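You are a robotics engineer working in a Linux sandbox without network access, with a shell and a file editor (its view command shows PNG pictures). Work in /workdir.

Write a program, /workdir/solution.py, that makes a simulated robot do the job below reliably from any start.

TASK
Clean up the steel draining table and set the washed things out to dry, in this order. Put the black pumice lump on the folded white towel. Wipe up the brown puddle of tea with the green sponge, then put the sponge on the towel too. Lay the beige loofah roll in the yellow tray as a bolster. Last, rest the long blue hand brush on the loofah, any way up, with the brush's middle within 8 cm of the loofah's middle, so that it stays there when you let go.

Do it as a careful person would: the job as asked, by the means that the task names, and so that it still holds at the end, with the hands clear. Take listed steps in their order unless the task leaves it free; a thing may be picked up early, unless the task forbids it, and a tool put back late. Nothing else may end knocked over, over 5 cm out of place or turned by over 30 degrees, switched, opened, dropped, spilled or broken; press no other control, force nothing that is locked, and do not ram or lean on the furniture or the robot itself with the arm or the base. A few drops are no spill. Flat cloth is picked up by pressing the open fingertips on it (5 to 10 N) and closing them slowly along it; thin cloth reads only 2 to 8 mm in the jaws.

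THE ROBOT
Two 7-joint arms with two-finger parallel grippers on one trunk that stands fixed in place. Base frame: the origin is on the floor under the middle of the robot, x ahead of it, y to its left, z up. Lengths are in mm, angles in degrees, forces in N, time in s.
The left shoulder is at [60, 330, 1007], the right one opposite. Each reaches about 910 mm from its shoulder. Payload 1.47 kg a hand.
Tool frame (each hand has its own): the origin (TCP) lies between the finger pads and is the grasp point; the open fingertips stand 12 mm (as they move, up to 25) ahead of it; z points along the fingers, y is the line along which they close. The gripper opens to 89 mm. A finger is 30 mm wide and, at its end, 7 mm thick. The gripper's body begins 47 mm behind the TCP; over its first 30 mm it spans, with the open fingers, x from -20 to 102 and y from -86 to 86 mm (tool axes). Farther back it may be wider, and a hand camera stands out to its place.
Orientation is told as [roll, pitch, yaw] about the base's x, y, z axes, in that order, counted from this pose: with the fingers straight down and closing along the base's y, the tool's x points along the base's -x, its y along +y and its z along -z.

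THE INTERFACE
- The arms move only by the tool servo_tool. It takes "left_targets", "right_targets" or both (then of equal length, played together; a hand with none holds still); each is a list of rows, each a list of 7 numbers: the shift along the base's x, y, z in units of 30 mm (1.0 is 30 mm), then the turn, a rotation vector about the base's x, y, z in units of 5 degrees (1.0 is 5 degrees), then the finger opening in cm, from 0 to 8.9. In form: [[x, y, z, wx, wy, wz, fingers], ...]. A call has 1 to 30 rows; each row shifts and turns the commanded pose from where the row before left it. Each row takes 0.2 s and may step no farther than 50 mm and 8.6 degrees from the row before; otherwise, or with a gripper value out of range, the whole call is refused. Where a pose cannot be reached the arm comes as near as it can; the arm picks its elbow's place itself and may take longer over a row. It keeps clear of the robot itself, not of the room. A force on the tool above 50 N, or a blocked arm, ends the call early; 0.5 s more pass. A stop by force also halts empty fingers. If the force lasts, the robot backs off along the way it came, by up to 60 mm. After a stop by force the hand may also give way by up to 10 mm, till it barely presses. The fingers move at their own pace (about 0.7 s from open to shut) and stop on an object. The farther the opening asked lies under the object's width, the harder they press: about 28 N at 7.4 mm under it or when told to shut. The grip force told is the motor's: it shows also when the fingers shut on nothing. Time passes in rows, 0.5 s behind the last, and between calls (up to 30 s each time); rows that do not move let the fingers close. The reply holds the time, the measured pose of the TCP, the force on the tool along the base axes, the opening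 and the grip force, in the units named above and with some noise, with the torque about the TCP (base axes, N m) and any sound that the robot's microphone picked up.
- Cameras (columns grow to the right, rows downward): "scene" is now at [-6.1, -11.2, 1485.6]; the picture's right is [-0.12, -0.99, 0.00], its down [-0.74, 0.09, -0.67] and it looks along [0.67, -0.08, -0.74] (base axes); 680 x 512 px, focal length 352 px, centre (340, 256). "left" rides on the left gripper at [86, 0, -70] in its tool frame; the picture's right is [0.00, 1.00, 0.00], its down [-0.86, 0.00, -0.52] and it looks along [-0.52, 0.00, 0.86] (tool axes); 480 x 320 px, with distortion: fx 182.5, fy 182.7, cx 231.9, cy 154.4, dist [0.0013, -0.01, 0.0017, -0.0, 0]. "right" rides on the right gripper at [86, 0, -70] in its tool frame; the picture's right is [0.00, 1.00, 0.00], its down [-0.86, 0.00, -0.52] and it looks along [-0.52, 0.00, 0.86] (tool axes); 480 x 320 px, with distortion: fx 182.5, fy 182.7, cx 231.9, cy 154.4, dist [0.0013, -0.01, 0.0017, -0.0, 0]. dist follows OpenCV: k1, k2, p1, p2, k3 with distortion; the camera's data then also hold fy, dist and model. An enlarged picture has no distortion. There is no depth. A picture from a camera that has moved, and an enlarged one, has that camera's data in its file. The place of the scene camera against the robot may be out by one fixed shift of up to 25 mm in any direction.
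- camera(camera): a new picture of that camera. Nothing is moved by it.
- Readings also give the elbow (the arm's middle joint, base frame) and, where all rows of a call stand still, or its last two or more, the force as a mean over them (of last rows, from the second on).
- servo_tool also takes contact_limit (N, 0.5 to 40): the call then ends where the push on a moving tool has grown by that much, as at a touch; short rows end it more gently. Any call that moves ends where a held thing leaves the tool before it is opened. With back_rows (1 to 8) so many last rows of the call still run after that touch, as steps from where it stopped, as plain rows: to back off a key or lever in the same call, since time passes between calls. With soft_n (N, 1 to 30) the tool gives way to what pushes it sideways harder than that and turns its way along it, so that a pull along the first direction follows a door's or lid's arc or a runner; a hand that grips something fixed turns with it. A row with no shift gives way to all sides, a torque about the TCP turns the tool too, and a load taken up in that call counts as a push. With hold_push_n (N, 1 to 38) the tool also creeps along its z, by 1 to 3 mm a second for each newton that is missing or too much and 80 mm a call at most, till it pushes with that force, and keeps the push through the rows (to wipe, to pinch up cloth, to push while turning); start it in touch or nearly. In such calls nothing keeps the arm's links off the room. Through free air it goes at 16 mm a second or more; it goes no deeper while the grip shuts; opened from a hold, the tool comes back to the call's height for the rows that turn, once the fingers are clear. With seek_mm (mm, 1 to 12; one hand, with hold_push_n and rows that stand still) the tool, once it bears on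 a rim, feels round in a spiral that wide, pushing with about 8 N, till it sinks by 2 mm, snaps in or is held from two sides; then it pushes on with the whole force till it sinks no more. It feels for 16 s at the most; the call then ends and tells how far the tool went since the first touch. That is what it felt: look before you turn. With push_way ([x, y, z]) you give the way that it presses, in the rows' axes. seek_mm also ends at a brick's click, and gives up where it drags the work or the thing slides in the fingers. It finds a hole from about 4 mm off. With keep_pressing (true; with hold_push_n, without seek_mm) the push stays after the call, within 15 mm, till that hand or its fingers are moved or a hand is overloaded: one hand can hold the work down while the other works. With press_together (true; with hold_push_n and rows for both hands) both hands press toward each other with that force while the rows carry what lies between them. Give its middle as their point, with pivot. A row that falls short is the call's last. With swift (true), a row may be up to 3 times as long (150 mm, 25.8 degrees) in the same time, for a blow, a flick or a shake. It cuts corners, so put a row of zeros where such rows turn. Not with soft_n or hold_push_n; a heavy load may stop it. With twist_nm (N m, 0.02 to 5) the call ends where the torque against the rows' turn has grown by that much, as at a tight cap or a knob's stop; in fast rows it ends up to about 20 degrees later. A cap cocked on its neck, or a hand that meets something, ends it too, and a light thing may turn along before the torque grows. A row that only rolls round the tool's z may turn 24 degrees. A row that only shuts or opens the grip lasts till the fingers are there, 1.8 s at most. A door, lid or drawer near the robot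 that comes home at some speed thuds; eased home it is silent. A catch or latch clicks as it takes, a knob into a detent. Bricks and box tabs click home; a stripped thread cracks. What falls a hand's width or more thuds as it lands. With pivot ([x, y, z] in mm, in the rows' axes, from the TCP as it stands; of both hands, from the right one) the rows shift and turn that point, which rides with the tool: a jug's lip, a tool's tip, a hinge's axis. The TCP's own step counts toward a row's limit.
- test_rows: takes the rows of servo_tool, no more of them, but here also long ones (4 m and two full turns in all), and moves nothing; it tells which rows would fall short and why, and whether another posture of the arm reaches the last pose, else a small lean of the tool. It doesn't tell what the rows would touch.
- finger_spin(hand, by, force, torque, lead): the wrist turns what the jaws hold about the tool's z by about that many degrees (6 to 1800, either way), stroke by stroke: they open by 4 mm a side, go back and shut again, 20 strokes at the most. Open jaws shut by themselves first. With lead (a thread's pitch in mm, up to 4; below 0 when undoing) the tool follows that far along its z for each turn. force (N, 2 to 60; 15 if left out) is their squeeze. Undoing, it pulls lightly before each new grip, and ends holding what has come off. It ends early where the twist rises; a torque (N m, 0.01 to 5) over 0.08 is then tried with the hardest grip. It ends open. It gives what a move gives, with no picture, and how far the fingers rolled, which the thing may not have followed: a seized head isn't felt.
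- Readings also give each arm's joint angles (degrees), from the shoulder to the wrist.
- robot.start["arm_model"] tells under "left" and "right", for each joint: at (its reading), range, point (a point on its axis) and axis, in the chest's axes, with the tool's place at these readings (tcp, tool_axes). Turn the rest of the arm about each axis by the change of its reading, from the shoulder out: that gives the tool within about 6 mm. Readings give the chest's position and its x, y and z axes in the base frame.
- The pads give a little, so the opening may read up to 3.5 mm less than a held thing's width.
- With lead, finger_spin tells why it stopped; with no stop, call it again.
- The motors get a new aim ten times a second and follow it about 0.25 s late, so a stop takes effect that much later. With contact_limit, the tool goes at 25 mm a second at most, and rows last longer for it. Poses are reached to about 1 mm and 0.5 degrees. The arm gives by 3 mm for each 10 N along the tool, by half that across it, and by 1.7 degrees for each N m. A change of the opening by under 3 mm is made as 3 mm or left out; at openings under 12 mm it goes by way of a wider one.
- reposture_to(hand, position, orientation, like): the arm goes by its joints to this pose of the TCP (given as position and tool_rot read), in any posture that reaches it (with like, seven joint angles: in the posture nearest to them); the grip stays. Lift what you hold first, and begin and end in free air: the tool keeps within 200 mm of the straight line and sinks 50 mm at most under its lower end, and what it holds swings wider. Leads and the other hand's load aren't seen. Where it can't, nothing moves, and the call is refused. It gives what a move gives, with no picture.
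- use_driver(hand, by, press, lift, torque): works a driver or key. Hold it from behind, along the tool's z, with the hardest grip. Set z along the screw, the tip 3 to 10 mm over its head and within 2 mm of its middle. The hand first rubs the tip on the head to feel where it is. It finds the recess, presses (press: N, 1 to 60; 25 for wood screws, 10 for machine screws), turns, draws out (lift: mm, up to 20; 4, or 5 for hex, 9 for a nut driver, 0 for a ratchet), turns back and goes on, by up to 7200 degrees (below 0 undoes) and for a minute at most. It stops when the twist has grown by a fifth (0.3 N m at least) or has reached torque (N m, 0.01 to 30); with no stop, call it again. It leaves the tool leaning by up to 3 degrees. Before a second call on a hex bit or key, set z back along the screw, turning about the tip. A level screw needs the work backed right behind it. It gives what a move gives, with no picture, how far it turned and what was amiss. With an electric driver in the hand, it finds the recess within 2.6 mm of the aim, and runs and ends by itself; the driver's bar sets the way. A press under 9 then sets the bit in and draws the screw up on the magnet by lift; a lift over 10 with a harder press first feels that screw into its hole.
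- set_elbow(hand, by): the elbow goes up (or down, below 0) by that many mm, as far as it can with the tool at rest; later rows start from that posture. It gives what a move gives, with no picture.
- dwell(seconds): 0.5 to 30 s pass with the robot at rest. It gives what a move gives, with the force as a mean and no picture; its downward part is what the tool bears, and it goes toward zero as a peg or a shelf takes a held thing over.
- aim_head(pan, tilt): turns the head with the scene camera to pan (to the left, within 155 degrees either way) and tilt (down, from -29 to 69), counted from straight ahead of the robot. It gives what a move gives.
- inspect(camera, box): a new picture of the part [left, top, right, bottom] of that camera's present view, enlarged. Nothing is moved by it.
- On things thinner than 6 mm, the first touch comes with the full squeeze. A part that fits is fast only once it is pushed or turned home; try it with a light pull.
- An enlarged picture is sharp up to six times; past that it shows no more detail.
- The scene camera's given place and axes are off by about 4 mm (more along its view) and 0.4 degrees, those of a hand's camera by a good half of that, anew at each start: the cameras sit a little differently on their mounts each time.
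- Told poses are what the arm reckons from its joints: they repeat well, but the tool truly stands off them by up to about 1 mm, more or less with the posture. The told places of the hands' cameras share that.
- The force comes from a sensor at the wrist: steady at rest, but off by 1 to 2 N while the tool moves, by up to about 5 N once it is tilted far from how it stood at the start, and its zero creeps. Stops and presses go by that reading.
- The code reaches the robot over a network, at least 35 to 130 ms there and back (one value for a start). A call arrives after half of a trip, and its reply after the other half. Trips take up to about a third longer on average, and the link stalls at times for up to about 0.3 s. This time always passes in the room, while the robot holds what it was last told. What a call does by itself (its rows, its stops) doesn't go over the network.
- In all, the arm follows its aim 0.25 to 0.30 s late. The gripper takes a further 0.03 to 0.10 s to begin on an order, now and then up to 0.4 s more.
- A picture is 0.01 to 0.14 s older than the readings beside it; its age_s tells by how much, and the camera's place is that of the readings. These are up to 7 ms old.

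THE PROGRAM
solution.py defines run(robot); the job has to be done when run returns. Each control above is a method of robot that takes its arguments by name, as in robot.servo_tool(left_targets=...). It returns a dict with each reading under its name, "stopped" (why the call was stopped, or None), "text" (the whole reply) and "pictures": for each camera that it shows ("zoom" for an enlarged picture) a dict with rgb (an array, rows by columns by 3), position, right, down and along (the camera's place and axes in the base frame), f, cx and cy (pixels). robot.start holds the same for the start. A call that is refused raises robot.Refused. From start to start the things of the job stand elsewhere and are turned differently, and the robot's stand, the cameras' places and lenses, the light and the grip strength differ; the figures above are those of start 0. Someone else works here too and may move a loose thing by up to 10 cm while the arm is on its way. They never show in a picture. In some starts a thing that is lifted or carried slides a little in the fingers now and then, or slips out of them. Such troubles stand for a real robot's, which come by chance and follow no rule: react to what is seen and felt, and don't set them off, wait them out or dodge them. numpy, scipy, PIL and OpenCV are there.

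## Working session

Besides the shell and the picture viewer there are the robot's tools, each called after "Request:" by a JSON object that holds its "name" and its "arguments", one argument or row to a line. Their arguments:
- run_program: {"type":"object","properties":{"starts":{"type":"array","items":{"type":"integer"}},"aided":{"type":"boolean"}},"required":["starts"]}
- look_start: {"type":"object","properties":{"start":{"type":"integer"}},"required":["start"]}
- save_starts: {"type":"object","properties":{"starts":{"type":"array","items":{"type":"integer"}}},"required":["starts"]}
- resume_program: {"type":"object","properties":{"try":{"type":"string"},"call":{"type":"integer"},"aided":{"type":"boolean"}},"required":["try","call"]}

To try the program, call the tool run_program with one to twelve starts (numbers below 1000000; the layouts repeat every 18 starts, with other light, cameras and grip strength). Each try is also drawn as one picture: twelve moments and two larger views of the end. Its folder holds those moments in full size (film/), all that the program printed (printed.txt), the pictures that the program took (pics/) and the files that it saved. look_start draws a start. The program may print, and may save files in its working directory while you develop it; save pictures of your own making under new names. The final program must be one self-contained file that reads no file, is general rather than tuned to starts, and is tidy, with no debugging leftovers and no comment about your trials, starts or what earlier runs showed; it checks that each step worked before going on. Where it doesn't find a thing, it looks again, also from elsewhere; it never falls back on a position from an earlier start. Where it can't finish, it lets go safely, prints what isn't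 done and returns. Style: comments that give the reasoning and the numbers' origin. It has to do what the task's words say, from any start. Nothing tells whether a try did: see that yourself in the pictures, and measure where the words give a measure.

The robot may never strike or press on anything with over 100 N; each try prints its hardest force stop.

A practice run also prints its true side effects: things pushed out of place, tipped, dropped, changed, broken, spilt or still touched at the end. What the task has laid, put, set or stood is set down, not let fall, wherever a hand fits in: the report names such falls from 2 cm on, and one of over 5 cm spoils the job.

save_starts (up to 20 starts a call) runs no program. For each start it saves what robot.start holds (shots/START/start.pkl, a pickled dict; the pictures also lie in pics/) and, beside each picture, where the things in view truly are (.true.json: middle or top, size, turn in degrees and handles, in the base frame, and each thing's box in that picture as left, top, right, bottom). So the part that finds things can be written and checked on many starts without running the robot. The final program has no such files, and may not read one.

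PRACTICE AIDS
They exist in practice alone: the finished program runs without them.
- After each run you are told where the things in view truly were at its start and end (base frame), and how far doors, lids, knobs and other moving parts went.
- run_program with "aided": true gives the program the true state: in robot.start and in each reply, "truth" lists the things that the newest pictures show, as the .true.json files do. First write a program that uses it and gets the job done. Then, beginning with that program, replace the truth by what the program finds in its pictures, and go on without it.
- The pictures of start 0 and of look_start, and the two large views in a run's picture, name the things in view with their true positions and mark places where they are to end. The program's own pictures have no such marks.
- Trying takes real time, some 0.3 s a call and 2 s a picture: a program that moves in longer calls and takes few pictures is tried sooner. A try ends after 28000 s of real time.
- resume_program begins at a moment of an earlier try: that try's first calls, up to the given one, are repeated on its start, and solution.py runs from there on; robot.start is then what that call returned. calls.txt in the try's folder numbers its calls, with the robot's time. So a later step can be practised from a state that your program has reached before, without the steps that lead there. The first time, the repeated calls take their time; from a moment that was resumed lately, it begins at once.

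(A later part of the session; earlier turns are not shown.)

```bash
cd /workdir && cat src/e_plan.py src/f_goals.py
```

```text
# ---------------------------------------------------------------------------------------------------
# Planning. All costs are on one scale: 1 is a slight drawback, 5 a serious one.
# ---------------------------------------------------------------------------------------------------

NEVER = np.inf
STAND_OFF = 90.0          # a hand comes in straight along its fingers from this far
HOVER = 60.0              # a thing comes straight down from this high: its underside clears the tray's rim
BRUSH_BALANCE = 48.0      # its centre of mass lies this far from its middle, towards the head

# tool: the TCP's pose in the thing's frame. width: the thing's width between the pads.
# squeeze: the opening to ask for.
Grip = namedtuple("Grip", "tool width squeeze cost")
Hold = namedtuple("Hold", "hand grip")
Goal = namedtuple("Goal", "pose floor cost")       # floor: the height of what the thing is to lie on
# The first hold takes the thing, the last sets it down. If they differ, the hands meet with the thing
# at the pose `meeting`.
Route = namedtuple("Route", "cost first meeting last goal")


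def other(hand):
    return HANDS[1 - HANDS.index(hand)]


def backed(tool, by):
    return shifted(tool, -by * tool[:3, 2])


def lean(tool):
    return np.degrees(np.arccos(np.clip(-tool[2, 2], -1, 1)))


def reach(hand, poses, tools):
    """Stretch and twist of an arm for each tool pose (rows) on a thing at each pose (columns).

    Stretch is the distance from the shoulder to the wrist, which lies 247 mm behind the TCP and 76 mm to
    one side; it is 649 at most. Twist is about what the last joint reads; that turns 175 either way.
    """
    shoulder = carried(inverse(poses), [SHOULDER[hand]])[:, 0]
    x, y, z = np.moveaxis(-247 * UP - carried(inverse(tools), shoulder), -1, 0)
    return np.hypot(z, np.hypot(x, y) - 76), np.degrees(np.arctan2(y, x))


def reach_of(hand, tool):
    return np.ravel(reach(hand, tool[None], np.eye(4)[None]))


def strain(hand, poses, tools, most_lean=55):
    """The cost of those postures, with room left in every limit for the moves just before and after.
    At the table a hand cannot lean by more than about 55 degrees; in the air it may."""
    stretch, twist = reach(hand, poses, tools)
    steep = -tools[:, :3, 2] @ poses[:, 2, :3].T > np.cos(np.radians(most_lean))
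    possible = steep & (stretch > 270) & (stretch < 630) & (np.abs(twist) < 140)
    return np.where(possible, ((stretch - 455) / 135) ** 6 + (twist / 100) ** 4, NEVER)


def crowding(margin):
    """The cost of passing this near to something. Places and sizes are known to about 3 mm."""
    return (max(12 - margin, 0) / 3.5) ** 2 if margin > -3 else NEVER


@lru_cache(None)
def hand_balls(opening):
    return np.vstack([box.balls() for box in hand_boxes(opening)])


@lru_cache(None)
def thing_balls(name):
    return np.vstack([box.balls() for box in SHAPES[name].solid])


def placed(pose, balls):
    return np.c_[carried(pose, balls[:, :3]), balls[:, 3]]


class Obstacles:
    """Boxes at poses, and how near a set of balls comes to them."""

    def __init__(self, solids):
        self.frames = inverse(np.array([pose @ frame(box.middle) for pose, box in solids]))
        self.radii = np.array([[box.radius] for _, box in solids])
        self.cores = np.array([[box.half - box.radius] for _, box in solids])

    def clearance(self, balls, *poses):
        balls = np.vstack([placed(pose, balls) for pose in poses])
        beyond = np.abs(carried(self.frames, balls[:, :3])) - self.cores
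        distance = np.linalg.norm(np.maximum(beyond, 0), axis=-1) + np.minimum(beyond.max(-1), 0)
        return (distance - self.radii - balls[:, 3]).min()


@lru_cache(None)
def grips(name):
    """The ways to hold a thing: at a point, from a side (roll), closing along a direction (yaw), with the
    fingers' lowest corner some depth past that point, and with the hand tilted in the plane of the pads."""
    if name == "pumice":        # tips 2 mm above the table; across its length it may twist out of the jaws
        slants = [(yaw, abs(np.sin(np.radians(yaw)))) for yaw in range(0, 360, 20)]
        ways = [((0, 0, 0), 0, yaw, 13, 42 + 12 * slant, 25, 5 * slant ** 2) for yaw, slant in slants]
    elif name == "sponge":      # pinched by a third (7 N), with 8 mm of it free below the tips to wipe with
        ways = [((0, 0, 0), roll, yaw, depth, width, 0.64 * width, 0)
                for roll, depth, width in ((0, 8, 66), (-90, 15, 32)) for yaw in (0, 180)]
    elif name == "loofah":      # round, so the tips go well past its axis
        ways = [((x, 0, 0), roll, yaw, depth, 61, 52, abs(x) / 25 + abs(roll) / 20 + (16 - depth) / 4)
                for x in (0, -25, 25) for roll in (0, -15, 15, -30, 30) for yaw in (0, 180) for depth in (16, 10)]
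    else:                       # by the block; from the bristles' side the tips end 2 mm short of its back
        sides = (0, 0, 8, 36), (0, 180, 22, 36), (-7, 90, 12, 63), (-7, -90, 12, 63)
        ways = [((x, 0, z), roll, yaw, depth, width, width - 16, ((x - BRUSH_BALANCE) / 30) ** 2 + (width > 36) * 3)
                for x in (5, 25, 48, 68, 90) for z, roll, depth, width in sides for yaw in (0, 180)]
    thing = Obstacles([(np.eye(4), box) for box in SHAPES[name].solid])
    found = []
    for (point, roll, yaw, depth, width, squeeze, cost), tilt in product(ways, (-15, 0, 12, 22, 32, 42)):
        # The middle of a pad lies 10 mm behind its tip and 15 mm from its edges.
        pad = 10 * np.cos(np.radians(tilt)) + 15 * abs(np.sin(np.radians(tilt))) - depth
        tool = backed(frame(point, roll=roll) @ frame(pad * UP, yaw, tilt) @ FLIP, fingertip(width) - 10)
        if thing.clearance(hand_balls(OPEN), tool) > 4:
            found.append(Grip(tool, width, squeeze, cost + (tilt / 32) ** 2))
    return found


def release_opening(grip):
    """Wide enough to draw off the thing: the brush's bristles flare 8 mm wider than its block."""
    return min(round(grip.width) + 20, OPEN)


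def cheapest(costs, extra, patience=400):
    """The entry of an array of costs that is least once extra(*index), which is slow, is added to it."""
    best = NEVER, None
    for flat in np.argsort(costs, axis=None)[:patience]:
        index = np.unravel_index(flat, costs.shape)
        if costs[index] >= best[0]:
            break
        best = min(best, (costs[index] + extra(*index), index), key=lambda entry: entry[0])
    return best


def coordinates(tool):
    """Position, lean from the vertical (a rotation vector) and spin. Moving evenly in these never swings
    the hand further over than it is at either end."""
    axis = np.cross(tool[:3, 2], UP)
    over = axis / max(np.linalg.norm(axis), 1e-9) * lean(tool)
    upright = Rotation.from_rotvec(-over, degrees=True).as_matrix() @ tool[:3, :3] @ FLIP[:3, :3]
    return np.r_[tool[:3, 3], over, bearing(upright[:, 0])]


def ends(hand, start, goal, twist):
    """The coordinates of two poses, with the spin going the way round that the last joint allows."""
    a, b = coordinates(start), coordinates(goal)
    twist += wrap(reach_of(hand, start)[1] - twist)
    turn = reach_of(hand, goal)[1] - twist
    b[6] = a[6] + turn + wrap(b[6] - a[6] - turn)
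    return a, b


def sweep(corners, step=32.0, turn=6.5):
    """Tool poses along the lines through some coordinates, a row apart, starting and ending gently."""
    corners = np.array(corners)
    change = np.diff(corners, axis=0)
    length = np.maximum(np.linalg.norm(change[:, :3], axis=1) / step,
                        (np.linalg.norm(change[:, 3:6], axis=1) + np.abs(change[:, 6])) / turn) + 1e-6
    count = int(np.ceil(length.sum()))
    shares = np.r_[0, 0.3, 0.7, np.ones(count - 1), 0.7, 0.3] if count > 1 else np.r_[0, 1]
    at = np.cumsum(shares) / shares.sum() * length.sum()
    poses = []
    for row in np.transpose([np.interp(at, np.r_[0, np.cumsum(length)], column) for column in corners.T]):
        pose = frame(row[:3], row[6]) @ FLIP
        pose[:3, :3] = Rotation.from_rotvec(row[3:6], degrees=True).as_matrix() @ pose[:3, :3]
        poses.append(pose)
    return poses


def into_reach(hand, tool, low=290.0, high=636.0):
    """The pose, slid on the level towards or away from the shoulder until the arm reaches it."""
    for _ in range(12):
        stretch = reach_of(hand, tool)[0]
        outwards = (backed(tool, 247)[:3, 3] - SHOULDER[hand]) * (1, 1, 0)
        tool = shifted(tool, outwards / np.linalg.norm(outwards) * (np.clip(stretch, low, high) - stretch))
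    return tool


class Planner:
    """Chooses hands, grips, places and paths for one thing (or none) among all the others."""

    def __init__(self, world, name, refused=()):
        self.world, self.name, self.refused = world, name, refused
        self.solids = [(world.table, box) for box in ROOM]
        self.solids += [(pose, box) for thing, pose in world.poses.items() if thing != name
                        for box in SHAPES[thing].solid]
        self.above = lru_cache(None)(self.above)

    def above(self, floor):
        """The obstacles for a thing on some floor: all but what it lies on and what is lower still."""
        return Obstacles([(pose, box) for pose, box in self.solids
                          if carried(pose, box.skin)[:, 2].max() > floor + 8])

    def allowed(self, hand, tool, grip, floor):
        """Whether the shut fingers stay off the floor, and the arm has not failed at this pose before."""
        balls = placed(tool, hand_balls(round(grip.width)))
        return (balls[:, 2] - balls[:, 3]).min() > floor and not any(
            hand == tried and np.less(apart(tool, pose), (30, 14)).all() for tried, pose in self.refused)

    def taking(self, hold):
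        """The cost of taking the thing up, and the opening that best shares the room inside and outside."""
        pose = self.world.poses[self.name]
        tool, floor = pose @ hold.grip.tool, self.world.floor(self.name, pose[:3, 3]) or TOP
        if not self.allowed(hold.hand, tool, hold.grip, floor):
            return NEVER, OPEN
        way_in = [backed(tool, by) for by in (0, 25, 55, STAND_OFF)]
        openings = {min(round(hold.grip.width) + spare, OPEN) for spare in (9, 13, 18, 24, 34)}
        margin, opening = max((min((opening - hold.grip.width) / 2,
                                   self.above(floor).clearance(hand_balls(opening), *way_in)), opening)
                              for opening in openings)
        return crowding(margin), opening

    def leaving(self, hold, goal):
        """The cost of setting the thing down and drawing the hand away."""
        tool, obstacles = goal.pose @ hold.grip.tool, self.above(goal.floor)
        if not self.allowed(hold.hand, tool, hold.grip, goal.floor):
            return NEVER
        ways = [tool, backed(tool, 40), backed(tool, STAND_OFF), shifted(tool, HOVER * UP)]
        return crowding(min(obstacles.clearance(hand_balls(release_opening(hold.grip)), *ways),
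                            obstacles.clearance(thing_balls(self.name), goal.pose, shifted(goal.pose, HOVER * UP))))

    @staticmethod
    def sharing(given, taken):
        """The cost of two hands on one thing, the one coming in and the other going off."""
        giver = Obstacles([(backed(given.tool, by), box) for by in (0, 40) for box in hand_boxes(OPEN - 20)])
        margin = giver.clearance(hand_balls(OPEN - 20), taken.tool, backed(taken.tool, 40))
        return crowding(margin + 3) if margin > 3 else NEVER     # the hands know each other's place to 2 mm

    def route(self, goals, hold=None, via=None):
        """The best way to one of the goals, or to a place on the table from which they are easier to reach.
        hold: how the thing is held, if it is. via: poses of which the first hand must also reach one."""
        routes = [self.one_leg(goals, hold, via)]
        if routes[0].cost > 9:       # a second grip and set-down are worth it only to avoid serious drawbacks
            relay = self.one_leg(self.staging(goals), hold, via)
            routes.append(relay._replace(cost=relay.cost + 7))
        return min(routes, key=lambda route: route.cost)

    def one_leg(self, goals, hold, via):
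        ways = grips(self.name) + ([hold.grip] if hold else [])
        holds = [Hold(hand, grip) for hand in HANDS for grip in ways]
        tools, own = np.array([grip.tool for grip in ways]), np.array([way.grip.cost for way in holds])

        def strains(poses, **limits):
            return np.vstack([strain(hand, np.array(poses), tools, **limits) for hand in HANDS])

        if not goals:
            return Route(NEVER, None, None, None, None)
        if hold:
            take = np.array([0 if way.hand == hold.hand and way.grip is hold.grip else NEVER for way in holds])
        else:
            take = own + strains([self.world.poses[self.name]])[:, 0]
            take += [self.taking(way)[0] if cost < NEVER else 0 for way, cost in zip(holds, take)]
        if via is not None:
            take += strains(via).min(1)
        leave = strains([goal.pose for goal in goals]) + [goal.cost for goal in goals]

        @lru_cache(None)
        def best_goal(k):
            return cheapest(leave[k], lambda g: self.leaving(holds[k], goals[g]), patience=40)

        def route_of(cost, first, meeting, last):
            return Route(cost, holds[first], meeting, holds[last], goals[best_goal(last)[1][0]])

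        least = leave.min(1)
        cost, index = cheapest(take + least, lambda k: best_goal(k)[0] - least[k])
        best = route_of(cost, index[0], None, index[0]) if index else Route(NEVER, None, None, None, None)
        if self.name != "brush":       # nothing else has room for two hands
            return best

        # The hands meet over the table, as low as they can: what slips then does not fall far.
        spots = list(product((-150, -80, -10), range(-200, 201, 80), (165, 205, 245)))
        turns = [frame(yaw=yaw, roll=roll) for yaw in range(0, 360, 30) for roll in range(0, 360, 30)]
        meetings = np.array([self.world.table @ shifted(turn, spot) for spot in spots for turn in turns])
        meet = strains(meetings, most_lean=98).astype(np.float32) + (meetings[:, 2, 3] - TOP - 165) / 200

        @lru_cache(None)
        def best_meeting(first, last):
            shared = self.sharing(holds[first].grip, holds[last].grip)
            cost, index = cheapest(meet[first] + meet[last] + shared, patience=30,
                                   extra=lambda m: self.meeting(meetings[m], holds[first], holds[last]))
            return cost, index and meetings[index]

        both = np.not_equal.outer(*[[way.hand for way in holds]] * 2)
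        fresh = np.array([not hold or way.grip is not hold.grip for way in holds])
        pairs = np.where(both & fresh, take[:, None] + own + least + 3, NEVER)
        cost, index = cheapest(pairs, lambda first, last: best_goal(last)[0] - least[last]
                               + best_meeting(first, last)[0], patience=1500)
        return route_of(cost, index[0], best_meeting(*index)[1], index[1]) if cost < best.cost else best

    def meeting(self, pose, *holds):
        """The cost of the hands' meeting with the thing at a pose. They keep 30 mm more room than at a grip."""
        margins = [self.above(0).clearance(thing_balls(self.name), pose)]
        for hand, grip in holds:
            tool = pose @ grip.tool
            if not self.allowed(hand, tool, grip, TOP) or reach_of(hand, backed(tool, STAND_OFF))[0] < 310:
                return NEVER
            margins.append(self.above(0).clearance(hand_balls(OPEN - 20), tool, backed(tool, STAND_OFF)))
        return crowding(min(margins) - 30)

    def staging(self, goals=None):
        """Free, dry places on the table, costed by how easily the goals are reached from them."""
        shape, balls, obstacles = SHAPES[self.name], thing_balls(self.name), self.above(TOP)
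        # The brush lies on its bristles or its back; the others stay the way up that they are.
        lying = shape.stances[:2] if self.name == "brush" else [self.world.stance_of(self.name)]
        places = []
        for x, y, yaw in product(range(-220, 221, 40), range(-320, 321, 40), range(0, 360, 30)):
            for way_up in lying:
                pose = self.world.table @ frame((x, y, 0), yaw) @ way_up
                corners = carried(pose, shape.solid[0].skin[::8])
                if self.world.on_table(corners, 45) and not self.world.near_tea(corners, 30):
                    room = obstacles.clearance(balls[::3], pose)
                    if room > 20:
                        places.append(Goal(pose, TOP, max(70 - room, 0) / 15))
        if not goals or not places:
            return places
        tools, own = np.array([grip.tool for grip in grips(self.name)]), [grip.cost for grip in grips(self.name)]
        onward = np.full(len(places), NEVER)
        for hand in HANDS:
            leave = strain(hand, np.array([goal.pose for goal in goals]), tools) + [goal.cost for goal in goals]
            take = strain(hand, np.array([place.pose for place in places]), tools)
            onward = np.minimum(onward, (take + (leave.min(1) + own)[:, None]).min(0))
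        return [place._replace(cost=place.cost + cost) for place, cost in zip(places, onward) if cost < NEVER]

    def strokes(self, hold, wet):
        """Lanes for the sponge (each a list of its poses) that cover the wet points and touch nothing."""
        lying, obstacles = self.world.stance_of("sponge"), self.above(TOP)
        balls = np.vstack([placed(hold.grip.tool, hand_balls(round(hold.grip.width))), thing_balls("sponge")])
        best = NEVER, []
        for yaw, inset in product(range(0, 360, 15), (28, 38)):
            axes = frame(wet.mean(0), bearing(self.world.table[:3, 0]) + yaw)
            points = local(axes, wet)[:, :2]
            low, high = points.min(0), points.max(0)
            spread = max((high[0] - low[0]) / 2 - inset, 5)
            missed, lanes, cost = np.ones(len(wet), bool), [], 0
            for x in (low[0] + high[0]) / 2 + np.linspace(-spread, spread, 2 + int(spread // 30)):
                ys = np.arange(low[1] - 20, high[1] + 30, 10)
                poses = np.array([axes @ frame((x, y, 0)) @ lying for y in ys])
                strains = strain(hold.hand, poses, hold.grip.tool[None])[0]
                free = [effort < NEVER and self.world.on_table(pose[:3, 3], 30)
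                        and obstacles.clearance(balls, pose) > 7 for pose, effort in zip(poses, strains)]
                run = max(np.split(np.arange(len(ys)), np.flatnonzero(np.diff(free)) + 1),
                          key=lambda part: len(part) * free[part[0]])
                if free[run[0]]:
                    lanes.append(poses[run])
                    cost = max(cost, strains[run].max() + (len(ys) - len(run)) / 4)
                    # The pinched sponge is 100 x 44 mm; count on 8 mm less all round.
                    missed &= (np.abs(points[:, 0] - x) > 42) | (points[:, 1] < ys[run[0]] - 14) \
                        | (points[:, 1] > ys[run[-1]] + 14)
            # Strokes along the table's front edge push no tea over it.
            cost += 60 * missed.mean() + inset / 50 + abs(np.sin(np.radians(yaw)))
            if lanes and cost < best[0]:
                best = cost, lanes
        return best[1]

    def path(self, hand, start, goal, twist, balls, more_solids):
        """Tool poses from start to goal that keep the balls (in the tool's frame) 25 mm from everything,
        or as near to that as the two ends allow. The lowest and straightest such way is taken."""
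        obstacles = Obstacles(self.solids + more_solids)
        a, b = ends(hand, start, goal, twist)
        room = [obstacles.clearance(balls, pose) for pose in (start, goal)]
        low, high = np.sort([290, 636, reach_of(hand, start)[0], reach_of(hand, goal)[0]])[[0, -1]]
        best = -NEVER, None
        for lift, back in sorted(product((None, 0, 35, 70, 105, 140, 180), (0, 60, 130)),
                                 key=lambda way: (way[0] or 0) + 2 * way[1]):
            pull = np.r_[-back * self.world.table[:3, 0], np.zeros(4)]
            over_a, over_b = a.copy(), b.copy()
            if lift is not None:
                over_a[2] = over_b[2] = max(a[2], b[2]) + lift
            poses = [into_reach(hand, pose, low, high)
                     for pose in sweep([a, over_a, over_a + pull, over_b + pull, over_b, b])]
            spare = min(obstacles.clearance(balls, pose) - min(
                25, *(near + 0.3 * np.linalg.norm((pose - end)[:2, 3]) for near, end in zip(room, (start, goal))))
                for pose in poses)
            best = max(best, (spare, poses), key=lambda entry: entry[0])
            if spare > -2:
                break
        return best[1] if best[0] > -15 else None


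def on_towel(world, name):
    """Places on either half of the towel, so that the pumice and the sponge each get one."""
    towel, lying = world.poses["towel"], world.stance_of(name)
    return [Goal(frame((*carried(towel, [(x, y, 0)])[0, :2], TOWEL_TOP), yaw) @ lying, TOWEL_TOP,
                 ((abs(x) - 48) / 12) ** 2 + (y / 16) ** 2)
            for x in (-62, -48, -34, 34, 48, 62) for y in (-20, 0, 20) for yaw in range(0, 360, 15)]


def on_loofah(loofah):
    """The brush on its flat back, along the roll. Its centre of mass is then close to the roll's middle and
    its own middle some 70 mm from there. Its handle clears the tray, so the loofah alone bears it."""
    level = frame(loofah[:3, 3], bearing(loofah[:3, 0]))
    return [Goal(level @ frame(yaw=yaw) @ frame((-38, 0, 30.5 + 24), roll=180), loofah[2, 3] + 30.5, 0)
            for yaw in (0, 180)]


def in_tray(world):
    """The loofah in the tray's middle, slanted a little if that makes it easier to lay the brush on it."""
    tray, goals = world.poses["tray"], []
    tools = np.array([grip.tool for grip in grips("brush")])
    own = np.array([grip.cost for grip in grips("brush")])
    for slant in (0, -8, 8, -16, 16):
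        pose = frame((*tray[:2, 3], TRAY_FLOOR + 30.5), bearing(tray[:3, 0]) + slant)
        brush = np.array([goal.pose for goal in on_loofah(pose)])
        later = min(12, *((strain(hand, brush, tools).min(1) + own).min() for hand in HANDS))
        goals += [Goal(pose @ frame(yaw=yaw, roll=roll), TRAY_FLOOR, (slant / 10) ** 2 + later / 2 + abs(roll) / 30)
                  for yaw in (0, 180) for roll in (0, -15, 15, -30, 30)]
    least = min(goal.cost for goal in goals)
    return [goal._replace(cost=goal.cost - least) for goal in goals]
```

```bash
cd /workdir && cat src/g_body.py; cat dev/z_dev.py
```

```text
# ---------------------------------------------------------------------------------------------------
# The robot
# ---------------------------------------------------------------------------------------------------

class Mishap(Exception):
    """Something went wrong that a fresh look and a new plan may mend."""


class Body:
    """The arms, fingers and cameras, in terms of poses."""

    def __init__(self, robot):
        self.robot, self.state = robot, robot.start
        self.opening = dict.fromkeys(HANDS, OPEN)      # as asked for
        self.head_shift = np.zeros(3)

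    def tool(self, hand):
        roll, pitch, yaw = self.state[f"{hand}_tool_rot"]
        return frame(self.state[f"{hand}_position"], yaw, pitch, roll) @ FLIP

    def twist(self, hand):
        return self.state[f"{hand}_joint angles"][6] * (1 if hand == "left" else -1)

    def width(self, hand):
        return self.state[f"{hand}_opening"]

    def gripping(self, hand):
        """The jaws are never told to shut fully, so they press only on something. The sponge gives 7 N."""
        return self.state[f"{hand}_grasp_force"] > 2.5

    def rows(self, hand, poses):
        return [[*((b - a)[:3, 3] / 30).tolist(),
                 *(Rotation.from_matrix(b[:3, :3] @ a[:3, :3].T).as_rotvec(degrees=True) / 5).tolist(),
                 self.opening[hand] / 10] for a, b in zip(poses, poses[1:])]

    def follow(self, paths, **options):
        """Move one hand or both through lists of poses. Returns why that ended early, or None."""
        length = max(map(len, paths.values()))
        rows = {hand: self.rows(hand, poses + poses[-1:] * (length - len(poses))) for hand, poses in paths.items()}
        for first in range(0, length - 1, 30):
            self.state = self.robot.servo_tool(**{f"{hand}_targets": rows[hand][first:first + 30] for hand in rows},
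                                               **options)
            if self.state["stopped"]:
                return self.state["stopped"]
        return None

    def swing(self, paths):
        """Follow long paths with the elbows up. An arm lets its elbow drift sideways as the hand leans
        over, and the drying rack hangs only 240 mm beside the right shoulder, at the elbow's height."""
        leaning = max(np.linalg.norm(coordinates(poses[-1])[3:6] - coordinates(poses[0])[3:6])
                      for poses in paths.values())
        length = max(map(len, paths.values())) - 1
        stride = int(np.ceil(length / max(np.ceil(leaning / 30), 1)))
        for first in range(0, length, stride):
            stopped = self.follow({hand: poses[min(first, len(poses) - 1):first + stride + 1]
                                   for hand, poses in paths.items()})
            if stopped:
                return stopped
            for hand in paths:
                across = np.cross(backed(self.tool(hand), 247)[:3, 3] - SHOULDER[hand], UP)
                if abs((self.state[f"{hand}_elbow"] - SHOULDER[hand]) @ across) > 75 * np.linalg.norm(across):
                    self.state = self.robot.set_elbow(hand=hand, by=120)
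                    if self.state["stopped"]:
                        return self.state["stopped"]
        return None

    def line(self, hand, goal, step=32.0):
        return sweep(ends(hand, self.tool(hand), goal, self.twist(hand)), step, min(step / 2, 6.5))

    def slide(self, hand, goal, step=32.0, **options):
        return self.follow({hand: self.line(hand, goal, step)}, **options)

    def fingers(self, hand, opening):
        self.opening[hand] = float(opening)
        self.follow({hand: [self.tool(hand)] * 3})

    def wait(self, seconds):
        self.state = self.robot.dwell(seconds=seconds)

    def view(self, camera, box=None):
        """A picture from a hand or from the head; the head's may be of a part only, enlarged."""
        if box is None:
            picture = self.robot.camera(camera=camera)["pictures"][camera]
        else:
            picture = self.robot.inspect(camera=camera, box=box)["pictures"]["zoom"]
        in_the_way = []
        for hand in HANDS:
            boxes = hand_boxes(self.width(hand))
            if hand == camera:      # it sees its own fingers and the front of its body
                in_the_way += skins(boxes[:7], self.tool(hand))
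            else:
                in_the_way += skins(boxes, self.tool(hand)) + arm_solids(
                    self.robot.start["arm_model"][hand], self.state[f"{hand}_joint angles"],
                    frame(self.state["chest position"]))
        return View(picture, in_the_way, camera == "scene", self.head_shift * (camera == "scene"))


# ======================= development wrapper (not part of the final program) =======================
import pickle, time, traceback, functools
_KEY={'pumice l':'pumice','folded h':'towel','sponge':'sponge','loofah':'loofah','hand bru':'brush','dosing c':'cup','laundry ':'soap'}
def _things(truths):
    T={}
    for t in truths:
        n=t['name']
        if n.startswith('pocket finds tray'):
            c=list(t.get('top',t.get('centre'))); c[2]=880; T['tray']=(c,t['yaw'],0)
        elif n=='sensor soap dispenser': T['dispenser']=(t['centre'],t['yaw']+90,0)
        elif n=='sponge' and 'corners' in t:
            C=np.array(t['corners']); e=max([C[1]-C[0],C[2]-C[1]],key=np.linalg.norm); T['sponge']=(t['centre'],bearing(e),0)
        elif n[:8] in _KEY: T[_KEY[n[:8]]]=(t['centre'],t.get('yaw',0),t.get('tilt',0))
    return T
class _Rec:
    def __init__(self,robot):
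        self._r=robot; self.start=robot.start; self.Refused=robot.Refused; self.log=[]; self.truth={}; self.t=0; self.pics=0; self.lines=[]; self.looks=[]
    def __getattr__(self,n):
        def f(**kw):
            r=getattr(self._r,n)(**kw)
            k=dict(r); k['pictures']={c:{a:b for a,b in p.items() if a!='rgb'} for c,p in r.get('pictures',{}).items()}
            self.log.append((n,kw,k)); self.t=r.get('time_s',self.t)
            if r.get('pictures'): self.pics+=1; self.truth.update(_things(r.get('truth',[])))
            if r.get('stopped') and 'as much as was asked' not in r['stopped']: _p('  STOP',r['stopped'][:200])
            return r
        return f
_R=[None]
def _p(*a): _R[0].lines.append(' '.join(['[%3d %5.1f]'%(len(_R[0].log),_R[0].t),*map(str,a)]))
_print=print
def print(*a,**k): _print(*a,**k); _p('**',*a)
def _d(T): return '(%.0f,%.0f,%.0f)'%tuple(T[:3,3])
def _wrap(cls,name,before=None,after=None):
    f=getattr(cls,name)
    @functools.wraps(f)
    def g(self,*a,**k):
        if before: before(self,*a,**k)
        r=f(self,*a,**k)
        if after: after(self,r,*a,**k)
        return r
    setattr(cls,name,g)
def _upd(w,r,views,held=None):
    out=[]; T=_R[0].truth; last=getattr(w,'_last',{})
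    for n in SHAPES:
        if n not in w.poses: out.append(n[:3]+'--'); continue
        P=w.poses[n]; tag=n[:3]+('' if n in w.fresh else '#' if n==held else '?')
        if n in T:
            d=P[:3,3]-T[n][0]; dy=wrap(bearing(P[:3,0])-T[n][1],SHAPES[n].period) if n not in('cup','pumice') else 0
            big=np.abs(d).max()>5 or abs(dy)>4 or n==held
            out.append(tag+('(%.0f,%.0f,%.0f|%.0f)'%(*d,dy) if big else ''))
            if n in last and np.abs(np.subtract(last[n],T[n][0])).max()>4 and n!=held: out[-1]+='->%s'%(np.round(T[n][0]).astype(int).tolist())
        else:
            mv=n not in last or np.abs(last[n]-P[:3,3]).max()>6
            out.append(tag+(_d(P)+'%.0f'%bearing(P[:3,0]) if mv else ''))
    w._last={n:(np.array(T[n][0]) if n in T else w.poses[n][:3,3].copy()) for n in w.poses}
    _p('  see',len(views),' '.join(out))
_wrap(World,'update',after=_upd)
def _h(h,P):
    T=P@h.grip.tool; return '%s[x%.0f w%.0f lean%.0f st%.0f tw%.0f]'%(h.hand[0].upper(),h.grip.tool[0,3],h.grip.width,np.degrees(np.arccos(-T[2,2])),*reach_of(h.hand,T))
_wrap(Planner,'route',after=lambda s,r,*a,**k:_p('route',s.name,'%.1f'%r.cost,*([] if r.first is None else [_h(r.first,s.world.poses[s.name]),'' if r.meeting is None else 'meet'+_d(r.meeting)+'%.0f'%bearing(r.meeting[:3,0]),_h(r.last,r.goal.pose),_d(r.goal.pose)])))
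_wrap(Body,'fingers',after=lambda s,r,h,o:_p('  fingers',h,'%.0f -> %.1f, %.1f N'%(o,s.width(h),s.state[h+'_grasp_force']),_d(s.tool(h))))
_wrap(Worker,'touch_down',after=lambda s,r,tool:_p('  touch gap %.1f'%(s.body.tool(s.hold.hand)[2,3]-tool[2,3])))
_wrap(World,'tea',after=lambda s,r,v:_p('  tea',[(len(p),*local(s.table,p.mean(0))[:2].round().astype(int).tolist()) for p in r[0]]))
def _lookb(s,*hands):
    _R[0].looks.append(dict(pic=_R[0].pics,call=len(_R[0].log),state={k:v for k,v in s.body.state.items() if k not in('pictures','truth')},shift=s.body.head_shift.copy(),table=s.world.table,poses=dict(s.world.poses),held=s.held,hold=s.hold and (s.hold.hand,tuple(s.hold.grip))))
def _looka(s,r,*hands): _R[0].looks[-1].update(n=len(r),after=dict(s.world.poses),truth=dict(_R[0].truth))
_wrap(Worker,'look',_lookb,_looka)
_run=run
def run(robot):
    _R[0]=rec=_Rec(robot); t=time.process_time()
    try: _run(rec)
    except Exception: print(traceback.format_exc())
    finally:
        print('cpu %.0f s, sim %.0f s, %d calls'%(time.process_time()-t,rec.t,len(rec.log)))
        if 'replay' not in vars(robot):
            open('trace.txt','w').write('\n'.join(rec.lines)+'\n')
            st=dict(robot.start); st['pictures']={}
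            pickle.dump(dict(start=st,log=rec.log,looks=rec.looks),open('rec.pkl','wb'))
```

```bash
cd /workdir && cat src/h_job.py
```

```text
# ---------------------------------------------------------------------------------------------------
# The job
# ---------------------------------------------------------------------------------------------------

class Failure(Exception):
    """The job cannot be finished."""


def looking(position, heading, tilt=0.0):
    """A tool pose with the camera on the side of the heading and the fingers tilted that way."""
    return frame(position, heading + 180, tilt) @ FLIP


def resting_pose(hand, table_yaw):
    """Beside the table's front corner, where the arm hides nothing from the head."""
    side = 1 if hand == "left" else -1
    return frame(SHOULDER[hand], table_yaw) @ looking((280, side * 120, 90), side * 20)


class Worker:
    """Looks at things, carries them about and keeps track of what is where."""

    def __init__(self, robot):
        self.body = Body(robot)
        self.world = self.overview = None
        self.held = self.hold = None     # the name of the thing in hand, and how it is held
        self.refused = []                # hands and poses that did not work

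    # ----- Looking -----

    def survey(self):
        """Find the table and what is on it, and correct the head's camera by those of the hands."""
        body = self.body
        pan, tilt = body.state["head pan, tilt"]
        body.swing({hand: body.line(hand, resting_pose(hand, 0)) for hand in HANDS})
        for turn in (0, -35, 35, -70, 70):
            if turn:
                body.state = body.robot.aim_head(pan=pan + turn, tilt=tilt)
            self.overview = body.view("scene")
            table, score = find_table(self.overview)
            if score > 0.9:      # four plain edges score 1.2 or more, four hidden ones 0.7
                break
        else:
            raise Failure("the table was not found")
        if abs(bearing(table[:3, 0])) > 10:
            body.swing({hand: body.line(hand, resting_pose(hand, bearing(table[:3, 0]))) for hand in HANDS})
            self.overview = body.view("scene")
            table, _ = find_table(self.overview)

        self.world = World(table)
        head = self.view("scene")
        self.world.update([head])
        self.travel({"left": self.viewpoint("left", 170), "right": self.viewpoint("right", -190)})
        views = [self.view(hand) for hand in HANDS]
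        pairs = []
        for view, name in product(views, {"sponge", "cup", "tray", "loofah", "brush"} & set(self.world.poses)):
            seen = Fitter(name, [view], self.world.poses).refine(self.world.poses[name], step=16)
            if seen.fit > 0.6 and seen.seen > 0.7:
                pairs.append((self.world.poses[name][:3, 3], seen.pose[:3, 3]))
        if len(pairs) >= 3:
            middle = head.project(table[None, :3, 3])
            body.head_shift = camera_shift(head.position, pairs)
            head.position += body.head_shift
            self.world = World(frame(head.unproject(middle, TOP)[0], bearing(table[:3, 0])))
        for view in (head, *views):
            view.set_table(self.world.table)
        self.world.update([head, *views])
        self.rest(*HANDS)

    def viewpoint(self, hand, y, x=-50):
        """A pose from which a hand's camera sees a third of the table, 300 mm from the shelf's front."""
        return into_reach(hand, self.world.table @ looking((x, y, 240), 0, 15), 320, 620)

    def view(self, camera, around=None):
        """The head's picture is enlarged to the table and what stands on it, or to some points."""
        box = None
        if camera == "scene":
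            if around is None:
                around = carried(self.world.table, np.r_[ROOM[0].skin * (1.1, 1.15, 0), [(200, 0, 190)]])
            pixels = self.overview.project(around)
            box = np.clip([pixels.min(0), pixels.max(0)], 0, self.overview.size).astype(int).ravel().tolist()
        view = self.body.view(camera, box)
        view.set_table(self.world.table)
        return view

    def look(self, *hands):
        """Bring the world up to date. A hand that leans far over sees the blue walls, not the table."""
        views = [self.view("scene")] + [self.view(hand) for hand in hands if lean(self.body.tool(hand)) < 60]
        if self.held:
            self.track_held(views)
            for view in views:
                view.hide(skins(SHAPES[self.held].solid, self.world.poses[self.held]))
        self.world.update(views, self.held)
        return views

    def track_held(self, views):
        """A thing can slide between the pads only in their plane: two shifts and a turn."""
        tool = self.body.tool(self.hold.hand)
        pose = tool @ inverse(self.hold.grip.tool)
        if self.held in ("loofah", "brush"):
            fitter = Fitter(self.held, views, {})
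            seen = fitter.refine(pose, ("x", "z", "pitch"), tool[:3, :3], step=4)
            if seen.fit > max(0.5, fitter.judge(pose).fit + 0.1) and seen.seen > 0.5:
                pose = seen.pose
        self.world.poses[self.held] = pose
        self.hold = Hold(self.hold.hand, self.hold.grip._replace(tool=inverse(pose) @ tool))

    def find(self, *names):
        """Make sure that the things are in sight, looking from elsewhere if need be."""
        missing = set(names) - self.world.fresh - {self.held}
        if missing and not self.held:
            self.rest(*HANDS)
            self.look()
            for hand, y, x in (("left", 60, -80), ("right", -200, -50), ("left", 270, -50), ("right", -20, 20)):
                missing -= self.world.fresh
                if missing:
                    self.rest(other(hand))
                    self.travel({hand: self.viewpoint(hand, y, x)})
                    self.look(hand)
            missing -= self.world.fresh
            if missing:
                raise Failure(f"the {' and the '.join(sorted(missing))} cannot be found")

    # ----- Moving -----

    def planner(self, name):
        return Planner(self.world, name, self.refused)

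    def check(self, stopped=None):
        """After any move: whether the thing is still in hand, and whether the move came to its end."""
        if self.held and not self.body.gripping(self.hold.hand):
            name, hand = self.held, self.hold.hand
            self.held = self.hold = None
            self.world.lose(name)
            self.body.fingers(hand, OPEN)
            raise Mishap(f"the {name} slipped out of the {hand} hand")
        if stopped:
            raise Mishap(stopped)

    def travel(self, goals):
        """Take hands to poses in free air, round whatever is in the way."""
        body, paths = self.body, {}
        for hand, goal in goals.items():
            balls = hand_balls(round(max(body.opening[hand], body.width(hand))))
            solids = [(body.tool(other(hand)), box) for box in hand_boxes(body.width(other(hand)))]
            if self.held:
                pose = body.tool(self.hold.hand) @ inverse(self.hold.grip.tool)
                if hand == self.hold.hand:
                    balls = np.r_[balls, placed(inverse(self.hold.grip.tool), thing_balls(self.held))]
                else:
                    solids += [(pose, box) for box in SHAPES[self.held].solid]
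            paths[hand] = self.planner(self.held).path(hand, body.tool(hand), goal, body.twist(hand), balls, solids)
            if paths[hand] is None:
                self.refused.append((hand, goal))
                raise Mishap(f"the {hand} hand has no clear path")
        self.check(body.swing(paths))
        for hand, goal in goals.items():
            # Rows count from the pose last asked for, which a load may have kept the hand from.
            if 2 < apart(body.tool(hand), goal)[0] < 25:
                self.check(body.slide(hand, goal))
            if np.greater(apart(body.tool(hand), goal), (8, 4)).any():
                self.refused.append((hand, goal))
                raise Mishap(f"the {hand} arm fell short")

    def rest(self, *hands):
        goals = {hand: resting_pose(hand, bearing(self.world.table[:3, 0])) for hand in hands}
        goals = {hand: goal for hand, goal in goals.items() if apart(self.body.tool(hand), goal)[0] > 40}
        if goals:
            self.travel(goals)

    def draw_back(self, hand):
        self.body.slide(hand, into_reach(hand, backed(self.body.tool(hand), STAND_OFF), 260, 645), step=15)

    def close_on(self, hold, tool):
        """Bring open fingers round a thing, feeling for anything in their way, and shut them."""
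        body, (hand, grip) = self.body, hold
        body.slide(hand, backed(tool, 55))
        stopped = body.slide(hand, tool, step=6, contact_limit=6)
        if apart(body.tool(hand), tool)[0] > 6:
            problem = stopped or "the arm fell short"
        else:
            opening = body.opening[hand]
            body.fingers(hand, grip.squeeze)
            # The pads give by up to 3.5 mm; the pumice is uneven, and the sponge gives all the way.
            if body.gripping(hand) and body.width(hand) < grip.width + 8:
                return
            problem = f"the {hand} hand closed to {body.width(hand):.0f} mm"
            body.fingers(hand, opening)
        self.draw_back(hand)
        raise Mishap(problem)

    def take(self, name, hold):
        """Pick a thing up, unless it turns out to have moved: that calls for a new plan."""
        body, (hand, grip), planned = self.body, hold, self.world.poses[name]
        self.rest(other(hand))
        body.opening[hand] = OPEN
        self.travel({hand: into_reach(hand, backed(planned @ grip.tool, STAND_OFF + 10))})
        close_up = self.look(hand)[1]
        seen = Fitter(name, [close_up], self.world.poses).refine(self.world.poses[name])
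        if seen.fit > 0.6 and seen.seen > 0.6:
            self.world.poses[name] = seen.pose
        elif name not in self.world.fresh:
            raise Mishap(f"the {name} is not where it was")
        pose = self.world.poses[name]
        cost, opening = self.planner(name).taking(hold)
        if cost == NEVER or np.greater(apart(pose, planned), (20, 25)).any():
            return
        body.fingers(hand, opening)
        self.close_on(hold, pose @ grip.tool)
        self.held, self.hold = name, hold
        self.check(body.slide(hand, into_reach(hand, shifted(body.tool(hand), 50 * UP), 260, 645), step=12))

    def hand_over(self, meeting, taker):
        body, giver = self.body, self.hold.hand
        self.rest(taker.hand)
        self.travel({giver: meeting @ self.hold.grip.tool})
        body.opening[taker.hand] = min(taker.grip.width + 33, OPEN)
        self.travel({taker.hand: backed(meeting @ taker.grip.tool, STAND_OFF)})
        self.look()
        if Planner.sharing(self.hold.grip, taker.grip) == NEVER:     # it has slid: plan again
            return
        self.close_on(taker, self.world.poses[self.held] @ taker.grip.tool)
        body.fingers(giver, min(self.hold.grip.width + 33, OPEN))
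        self.hold = taker
        self.draw_back(giver)
        self.check()
        self.rest(giver)

    def touch_down(self, tool):
        """Lower what is in hand until something bears it. The wrist's reading wavers by up to 2 N in motion."""
        body, hand = self.body, self.hold.hand
        stopped = body.slide(hand, shifted(tool, 14 * UP), step=5, contact_limit=4)
        if not stopped:
            stopped = body.slide(hand, shifted(tool, -16 * UP), step=2, contact_limit=2.5)
        self.check()
        gap = body.tool(hand)[2, 3] - tool[2, 3]
        if not stopped or gap > 18:
            self.check(body.slide(hand, into_reach(hand, shifted(tool, HOVER * UP))))
            raise Mishap(f"the {self.held} met {'something too high' if stopped else 'nothing'} on its way down")

    def let_go(self):
        name, (hand, grip) = self.held, self.hold
        self.world.poses[name] = self.body.tool(hand) @ inverse(grip.tool)
        if name == "brush": self.view(hand)
        self.body.fingers(hand, release_opening(grip))
        if name == "brush": self.body.wait(1); self.view(hand); self.view("scene")
        self.held = self.hold = None
        self.draw_back(hand)
        self.look(hand)

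    def put(self, goal):
        """Set the thing down at a goal, unless what it is to lie on turns out to have moved."""
        hand = self.hold.hand
        bearers = {name: pose for name, pose in self.world.poses.items() if name != self.held
                   and name in ("towel", "tray", "loofah") and self.world.over(name, goal.pose[:3, 3])}
        self.rest(other(hand))
        self.travel({hand: into_reach(hand, shifted(goal.pose @ self.hold.grip.tool, HOVER * UP))})
        self.look(hand)
        for name, pose in list(bearers.items())[-1:]:
            if np.greater(apart(pose, self.world.poses[name]), (20, 15)).any():
                return
            goal = goal._replace(pose=self.world.poses[name] @ inverse(pose) @ goal.pose)
        if self.planner(self.held).leaving(self.hold, goal) == NEVER:
            return
        tool = goal.pose @ self.hold.grip.tool
        self.check(self.body.slide(hand, shifted(tool, 42 * UP)))
        self.touch_down(tool)
        self.let_go()

    def advance(self, name, goals, via=None):
        """Take the next step of the best route that brings a thing to one of its goals."""
        route = self.planner(name).route(goals, self.hold, via)
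        if route.cost == NEVER:
            self.refused.clear()
            raise Mishap(f"no way was found to move the {name}")
        if not self.held:
            self.take(name, route.first)
        elif route.meeting is not None:
            self.hand_over(route.meeting, route.last)
        else:
            self.put(route.goal)


class Job(Worker):
    """The steps in their order, each with the test of whether it is done."""

    def __init__(self, robot):
        super().__init__(robot)
        self.wiped = False
        self.steps = [
            ("put the pumice on the towel", lambda: self.lies_on("pumice", "towel"), lambda: self.to_towel("pumice")),
            ("wipe up the tea", lambda: self.wiped, self.wipe),
            ("put the sponge on the towel", lambda: self.lies_on("sponge", "towel"), lambda: self.to_towel("sponge")),
            ("lay the loofah in the tray", lambda: self.lies_on("loofah", "tray"), self.to_tray),
            ("rest the brush on the loofah", self.brush_rests, self.to_loofah)]

    def lies_on(self, name, bearer):
        if self.held == name or name not in self.world.poses:
            return False
        return self.world.over(bearer, self.world.poses[name][:3, 3], 20)

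    def brush_rests(self):
        if self.held or "brush" not in self.world.poses:
            return False
        return apart(self.world.poses["brush"], self.world.poses["loofah"])[0] < 78

    def to_towel(self, name):
        self.find(name, "towel")
        self.advance(name, on_towel(self.world, name))

    def to_tray(self):
        self.find("loofah", "tray")
        self.advance("loofah", in_tray(self.world))

    def to_loofah(self):
        self.find("brush", "loofah")
        self.advance("brush", on_loofah(self.world.poses["loofah"]))

    def find_tea(self):
        patches, _ = self.world.tea(self.view("scene"))
        if patches and len(patches[0]) > 100:
            self.world.wet = patches[0]

    def wipe(self):
        body, world = self.body, self.world
        if not self.held:
            self.find("sponge", "towel")
            via = [frame(world.wet.mean(0), yaw) @ world.stance_of("sponge") for yaw in range(0, 360, 30)]
            return self.advance("sponge", on_towel(world, "sponge"), via)
        hand, grip = self.hold
        self.rest(other(hand))
        for lane in self.planner("sponge").strokes(self.hold, world.wet):
            tools = [pose @ grip.tool for pose in lane]
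            self.travel({hand: shifted(tools[0], 35 * UP)})
            self.touch_down(tools[0])
            self.check(body.follow({hand: tools + tools[-2::-1]}, hold_push_n=6, push_way=[0, 0, -1]))
            self.check(body.slide(hand, shifted(body.tool(hand), 40 * UP), step=15))
        side = 1 if hand == "left" else -1
        self.travel({hand: into_reach(hand, shifted(body.tool(hand), 200 * side * world.table[:3, 1] + 90 * UP))})
        self.look()
        patches, bare = world.tea(self.view("scene", world.wet.mean(0) + 110 * DIRECTIONS * (1, 1, 0)))
        left = [patch for patch in patches if world.near_tea(patch, 10)]
        if left:
            world.wet = np.vstack(left)
        else:
            world.wet, self.wiped = world.wet[:0], True

    def undone(self):
        return [step for step in self.steps if self.world is None or not step[1]()]

    def work(self):
        self.survey()
        self.look()
        self.find_tea()
        for _ in range(26):
            try:
                if not self.undone():
                    self.rest(*HANDS)
                    self.look()
                    if not self.undone():
                        return
                self.undone()[0][2]()
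            except Mishap as mishap:
                print(f"Trying again: {mishap}.")
                self.look(*[hand for hand in HANDS if self.world.on_table(self.body.tool(hand)[:3, 3], -50)])
        raise Failure("too many tries")


def run(robot):
    job = Job(robot)
    try:
        job.work()
        print("All done.")
    except (Failure, Mishap) as failure:
        print(f"Stopped: {failure}. Not done: {'; '.join(step[0] for step in job.undone())}.")
```

```bash
cd /workdir && cat dev/ed.py; echo ------; cat dev/rp.py; echo ------; cat dev/t14.py; echo ------; cat dev/p1.py; echo -----; cat dev/lay.py; echo ----; cat dev/show.py; ls runs | tail -20; cat dev/x.sh
```

```text
def sub(f,*pairs):
    f='/workdir/'+f; s=open(f).read()
    for a,b in pairs:
        assert s.count(a)==1,(f,a,s.count(a))
        s=s.replace(a,b)
    open(f,'w').write(s)
------
# replay helpers: rebuild the views of a recorded look
exec(open('/workdir/dev/dv.py').read())
import pickle, os
from PIL import Image
class Run:
    def __init__(s,name):
        s.dir='/workdir/runs/'+name; s.R=pickle.load(open(s.dir+'/rec.pkl','rb')); s.looks=s.R['looks']; s.log=s.R['log']
        files=sorted(f for f in os.listdir(s.dir+'/pics') if f.endswith('.png') and not f.startswith('000_'))
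        files.sort(key=lambda f:int(f.split('_')[0]))
        s.pics={}; k=0; st=s.R['start']
        for i,(n,kw,r) in enumerate(s.log,1):
            if 'left_position' in r: st=r
            if n in('camera','inspect'):
                (c,p),=r['pictures'].items(); s.pics[i]=(files[k],kw['camera'],p,st,r.get('truth')); k+=1
    def view(s,call,shift=(0,0,0),table=None):
        f,cam,p,st,_=s.pics[call]; p=dict(p); p['rgb']=np.array(Image.open(s.dir+'/pics/'+f).convert('RGB'))
        v=mkview(cam,p,st,shift); v.cam=cam; v.st=st
        if table is not None: v.set_table(table)
        return v
    def look(s,call):
        L=next(l for l in s.looks if l['call']<call<=l['call']+l.get('n',1))
        return L,[s.view(c,L['shift'],L['table']) for c in range(L['call']+1,L['call']+1+L['n'])]
------
# replay all recorded looks with the present World.update, carrying the belief along; print errors
exec(open('/workdir/dev/rp.py').read())
import time
def replay(n,lo=0,hi=9999,show=True):
    r=Run(n); w=None; prev=None
    for L in r.looks:
        if 'after' not in L or not lo<=L['call']<=hi: continue
        _,V=r.look(L['call']+1)
        if w is None: w=World(L['table']); w.poses=dict(L['poses'])
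        for nm in list(w.poses):
            if nm not in L['poses']: w.lose(nm)
        if prev and prev['held'] and prev['held']!=L['held'] and prev['held'] in L['poses']: w.poses[prev['held']]=L['poses'][prev['held']]
        if L['held']:
            w.poses[L['held']]=L['after'][L['held']]
            for v in V: v.hide(covering(L['held'],w.poses[L['held']]))
        t=time.time(); w.update(V,L['held']); out=[]
        for nm in SHAPES:
            if nm not in w.poses: out.append(nm[:3]+'--'); continue
            P=w.poses[nm]; tag=nm[:3]+('#' if nm==L['held'] else '' if nm in w.fresh else '?')+('!' if nm in w.exact else '')
            if nm in L['truth']:
                T=L['truth'][nm]; d=P[:3,3]-T[0]; dy=wrap(bearing(P[:3,0])-T[1],SHAPES[nm].period) if nm!='cup' else 0
                if np.abs(d).max()>5 or abs(dy)>(4 if nm!='pumice' else 14): tag+='(%.0f,%.0f,%.0f|%.0f)'%(*d,dy)
            out.append(tag)
        print(L['call']+1,len(V),' '.join(out),'%.1fs'%(time.time()-t)); prev=L
if __name__=='__main__':
    a=sys.argv[1:]; replay(a[0],*map(int,a[1:]))
------
exec(open('/workdir/dev/dv.py').read())
import lay,time
def mkworld(T):
    W=true_table(T); w=World(W)
    T=dict(T)
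    if 'soap' not in T: T['soap']=(carried(W,[(190,20,18)])[0],bearing(W[:3,0])-90)
    if 'dispenser' not in T: T['dispenser']=(carried(W,[(160,260,78)])[0],bearing(W[:3,0])-90)
    for n,(c,y) in T.items():
        w.poses[n]=frame((c[0],c[1],860),y+(90 if n=='dispenser' else 0))@SHAPES[n].stances[0]
    g=np.array([(x,y,0) for x in range(-42,43,2) for y in range(-33,34,2) if (x/42)**2+(y/33)**2<1])
    w.wet=carried(W,g+(-197,48,0))
    return w
def gdesc(h,P):
    T=P@h.grip.tool; s,t=reach_of(h.hand,T)
    return '%s[x%.0f w%.0f lean%.0f st%.0f tw%.0f]'%(h.hand[0].upper(),h.grip.tool[0,3],h.grip.width,np.degrees(np.arccos(-T[2,2])),s,t)
def go(w,name,goals,via=None):
    for leg in range(3):
        t=time.time(); P=Planner(w,name); G=goals(); r=P.route(G,via=via)
        if r.cost==NEVER: print('   ',name,'NO ROUTE'); return
        fin=any(r.goal is g for g in G)
        print('   ',name,'%.1f'%r.cost,gdesc(r.first,w.poses[name]),'take%.1f/%d'%P.taking(r.first),
          '' if r.meeting is None else 'MEET %s yaw%.0f %s %s'%(r.meeting[:3,3].round(),bearing(r.meeting[:3,0]),gdesc(r.first,r.meeting),gdesc(r.last,r.meeting)),
          gdesc(r.last,r.goal.pose),'leave%.1f'%P.leaving(r.last,r.goal),r.goal.pose[:3,3].round(),'gc%.1f'%r.goal.cost,'' if fin else 'RELAY','%.1fs'%(time.time()-t))
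        if via is not None:
            t=time.time(); L=P.strokes(r.first,w.wet); print('      lanes',[(local(w.table,l[0][:3,3])[:2].round().tolist(),local(w.table,l[-1][:3,3])[:2].round().tolist()) for l in L],'%.1fs'%(time.time()-t)); w.wet=w.wet[:0]; via=None
        w.poses[name]=r.goal.pose
        if fin: return
if __name__=='__main__':
  print({n:len(grips(n)) for n in ('pumice','sponge','loofah','brush')},len(hand_balls(89)))
  for k,T in lay.layouts().items():
    if sys.argv[1:] and str(k) not in sys.argv[1:]: continue
    print(k); w=mkworld(T)
    go(w,'pumice',lambda:on_towel(w,'pumice'))
    go(w,'sponge',lambda:on_towel(w,'sponge'),via=np.array([frame(w.wet.mean(0)+16*UP,y) for y in range(0,360,30)]))
    go(w,'loofah',lambda:in_tray(w))
    go(w,'brush',lambda:on_loofah(w.poses['loofah']))
-----
import sys; sys.path.insert(0,'/workdir/dev')
import data, json, glob, pickle, numpy as np
def layouts():
    out={}
    for k in range(18):
        T={}
        for f in sorted(glob.glob(f'/workdir/shots/{k}/pics/*.true.json')):
            T.update(data.things(json.load(open(f))['things']))
        out[k]=T
    for L in data.runs():
        k=int(L['name'].split('start')[1])%18
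        out[k]={**out[k],**data.alltruth(L)}
    return out
if __name__=='__main__':
    for k,T in layouts().items():
        print(k,' '.join('%s(%d,%d,%d)'%(n[:3],*T[n][0][:2],T[n][1]) if n in T else n[:3]+'(--)' for n in ('pumice','towel','sponge','loofah','tray','brush','cup','soap','dispenser')))
----
import pickle,sys,numpy as np
R=pickle.load(open(f'/workdir/runs/{sys.argv[1]}/rec.pkl','rb'))
a,b=int(sys.argv[2]),int(sys.argv[3])
for i,(n,kw,r) in enumerate(R['log'],1):
    if not a<=i<=b: continue
    hs=[h for h in('left','right') if h+'_targets' in kw] or (['left','right'] if n=='dwell' else [])
    o={k:v for k,v in kw.items() if 'targets' not in k}
    print(i,n,o,r.get('time_s',''),(r['stopped'] or '')[:70])
    for h in hs:
        if h+'_position' in r: print('    ',h,len(kw.get(h+'_targets',[])),r[h+'_position'],r[h+'_tool_rot'],'F',r[h+'_wrist_force'],'M',r[h+'_moment'],r[h+'_opening'],r[h+'_grasp_force'],*(('q',r[h+'_joint angles'],r[h+'_elbow']) if len(sys.argv)>4 else ()))
030_start22
030_start28
031_start23
031_start24
031_start25
031_start26
031_start27
031_start29
031_start30
031_start31
031_start46
032_start13
033_start13
034_start13
035_start0
035_start13
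035_start5
036_start16
037_start16
038_start5
#!/bin/sh
# build an experiment: dev build + a file that redefines _run
cd /workdir; cat src/*.py dev/z_dev.py dev/$1.py > solution.py; python3 -m py_compile solution.py; rm -rf __pycache__
```

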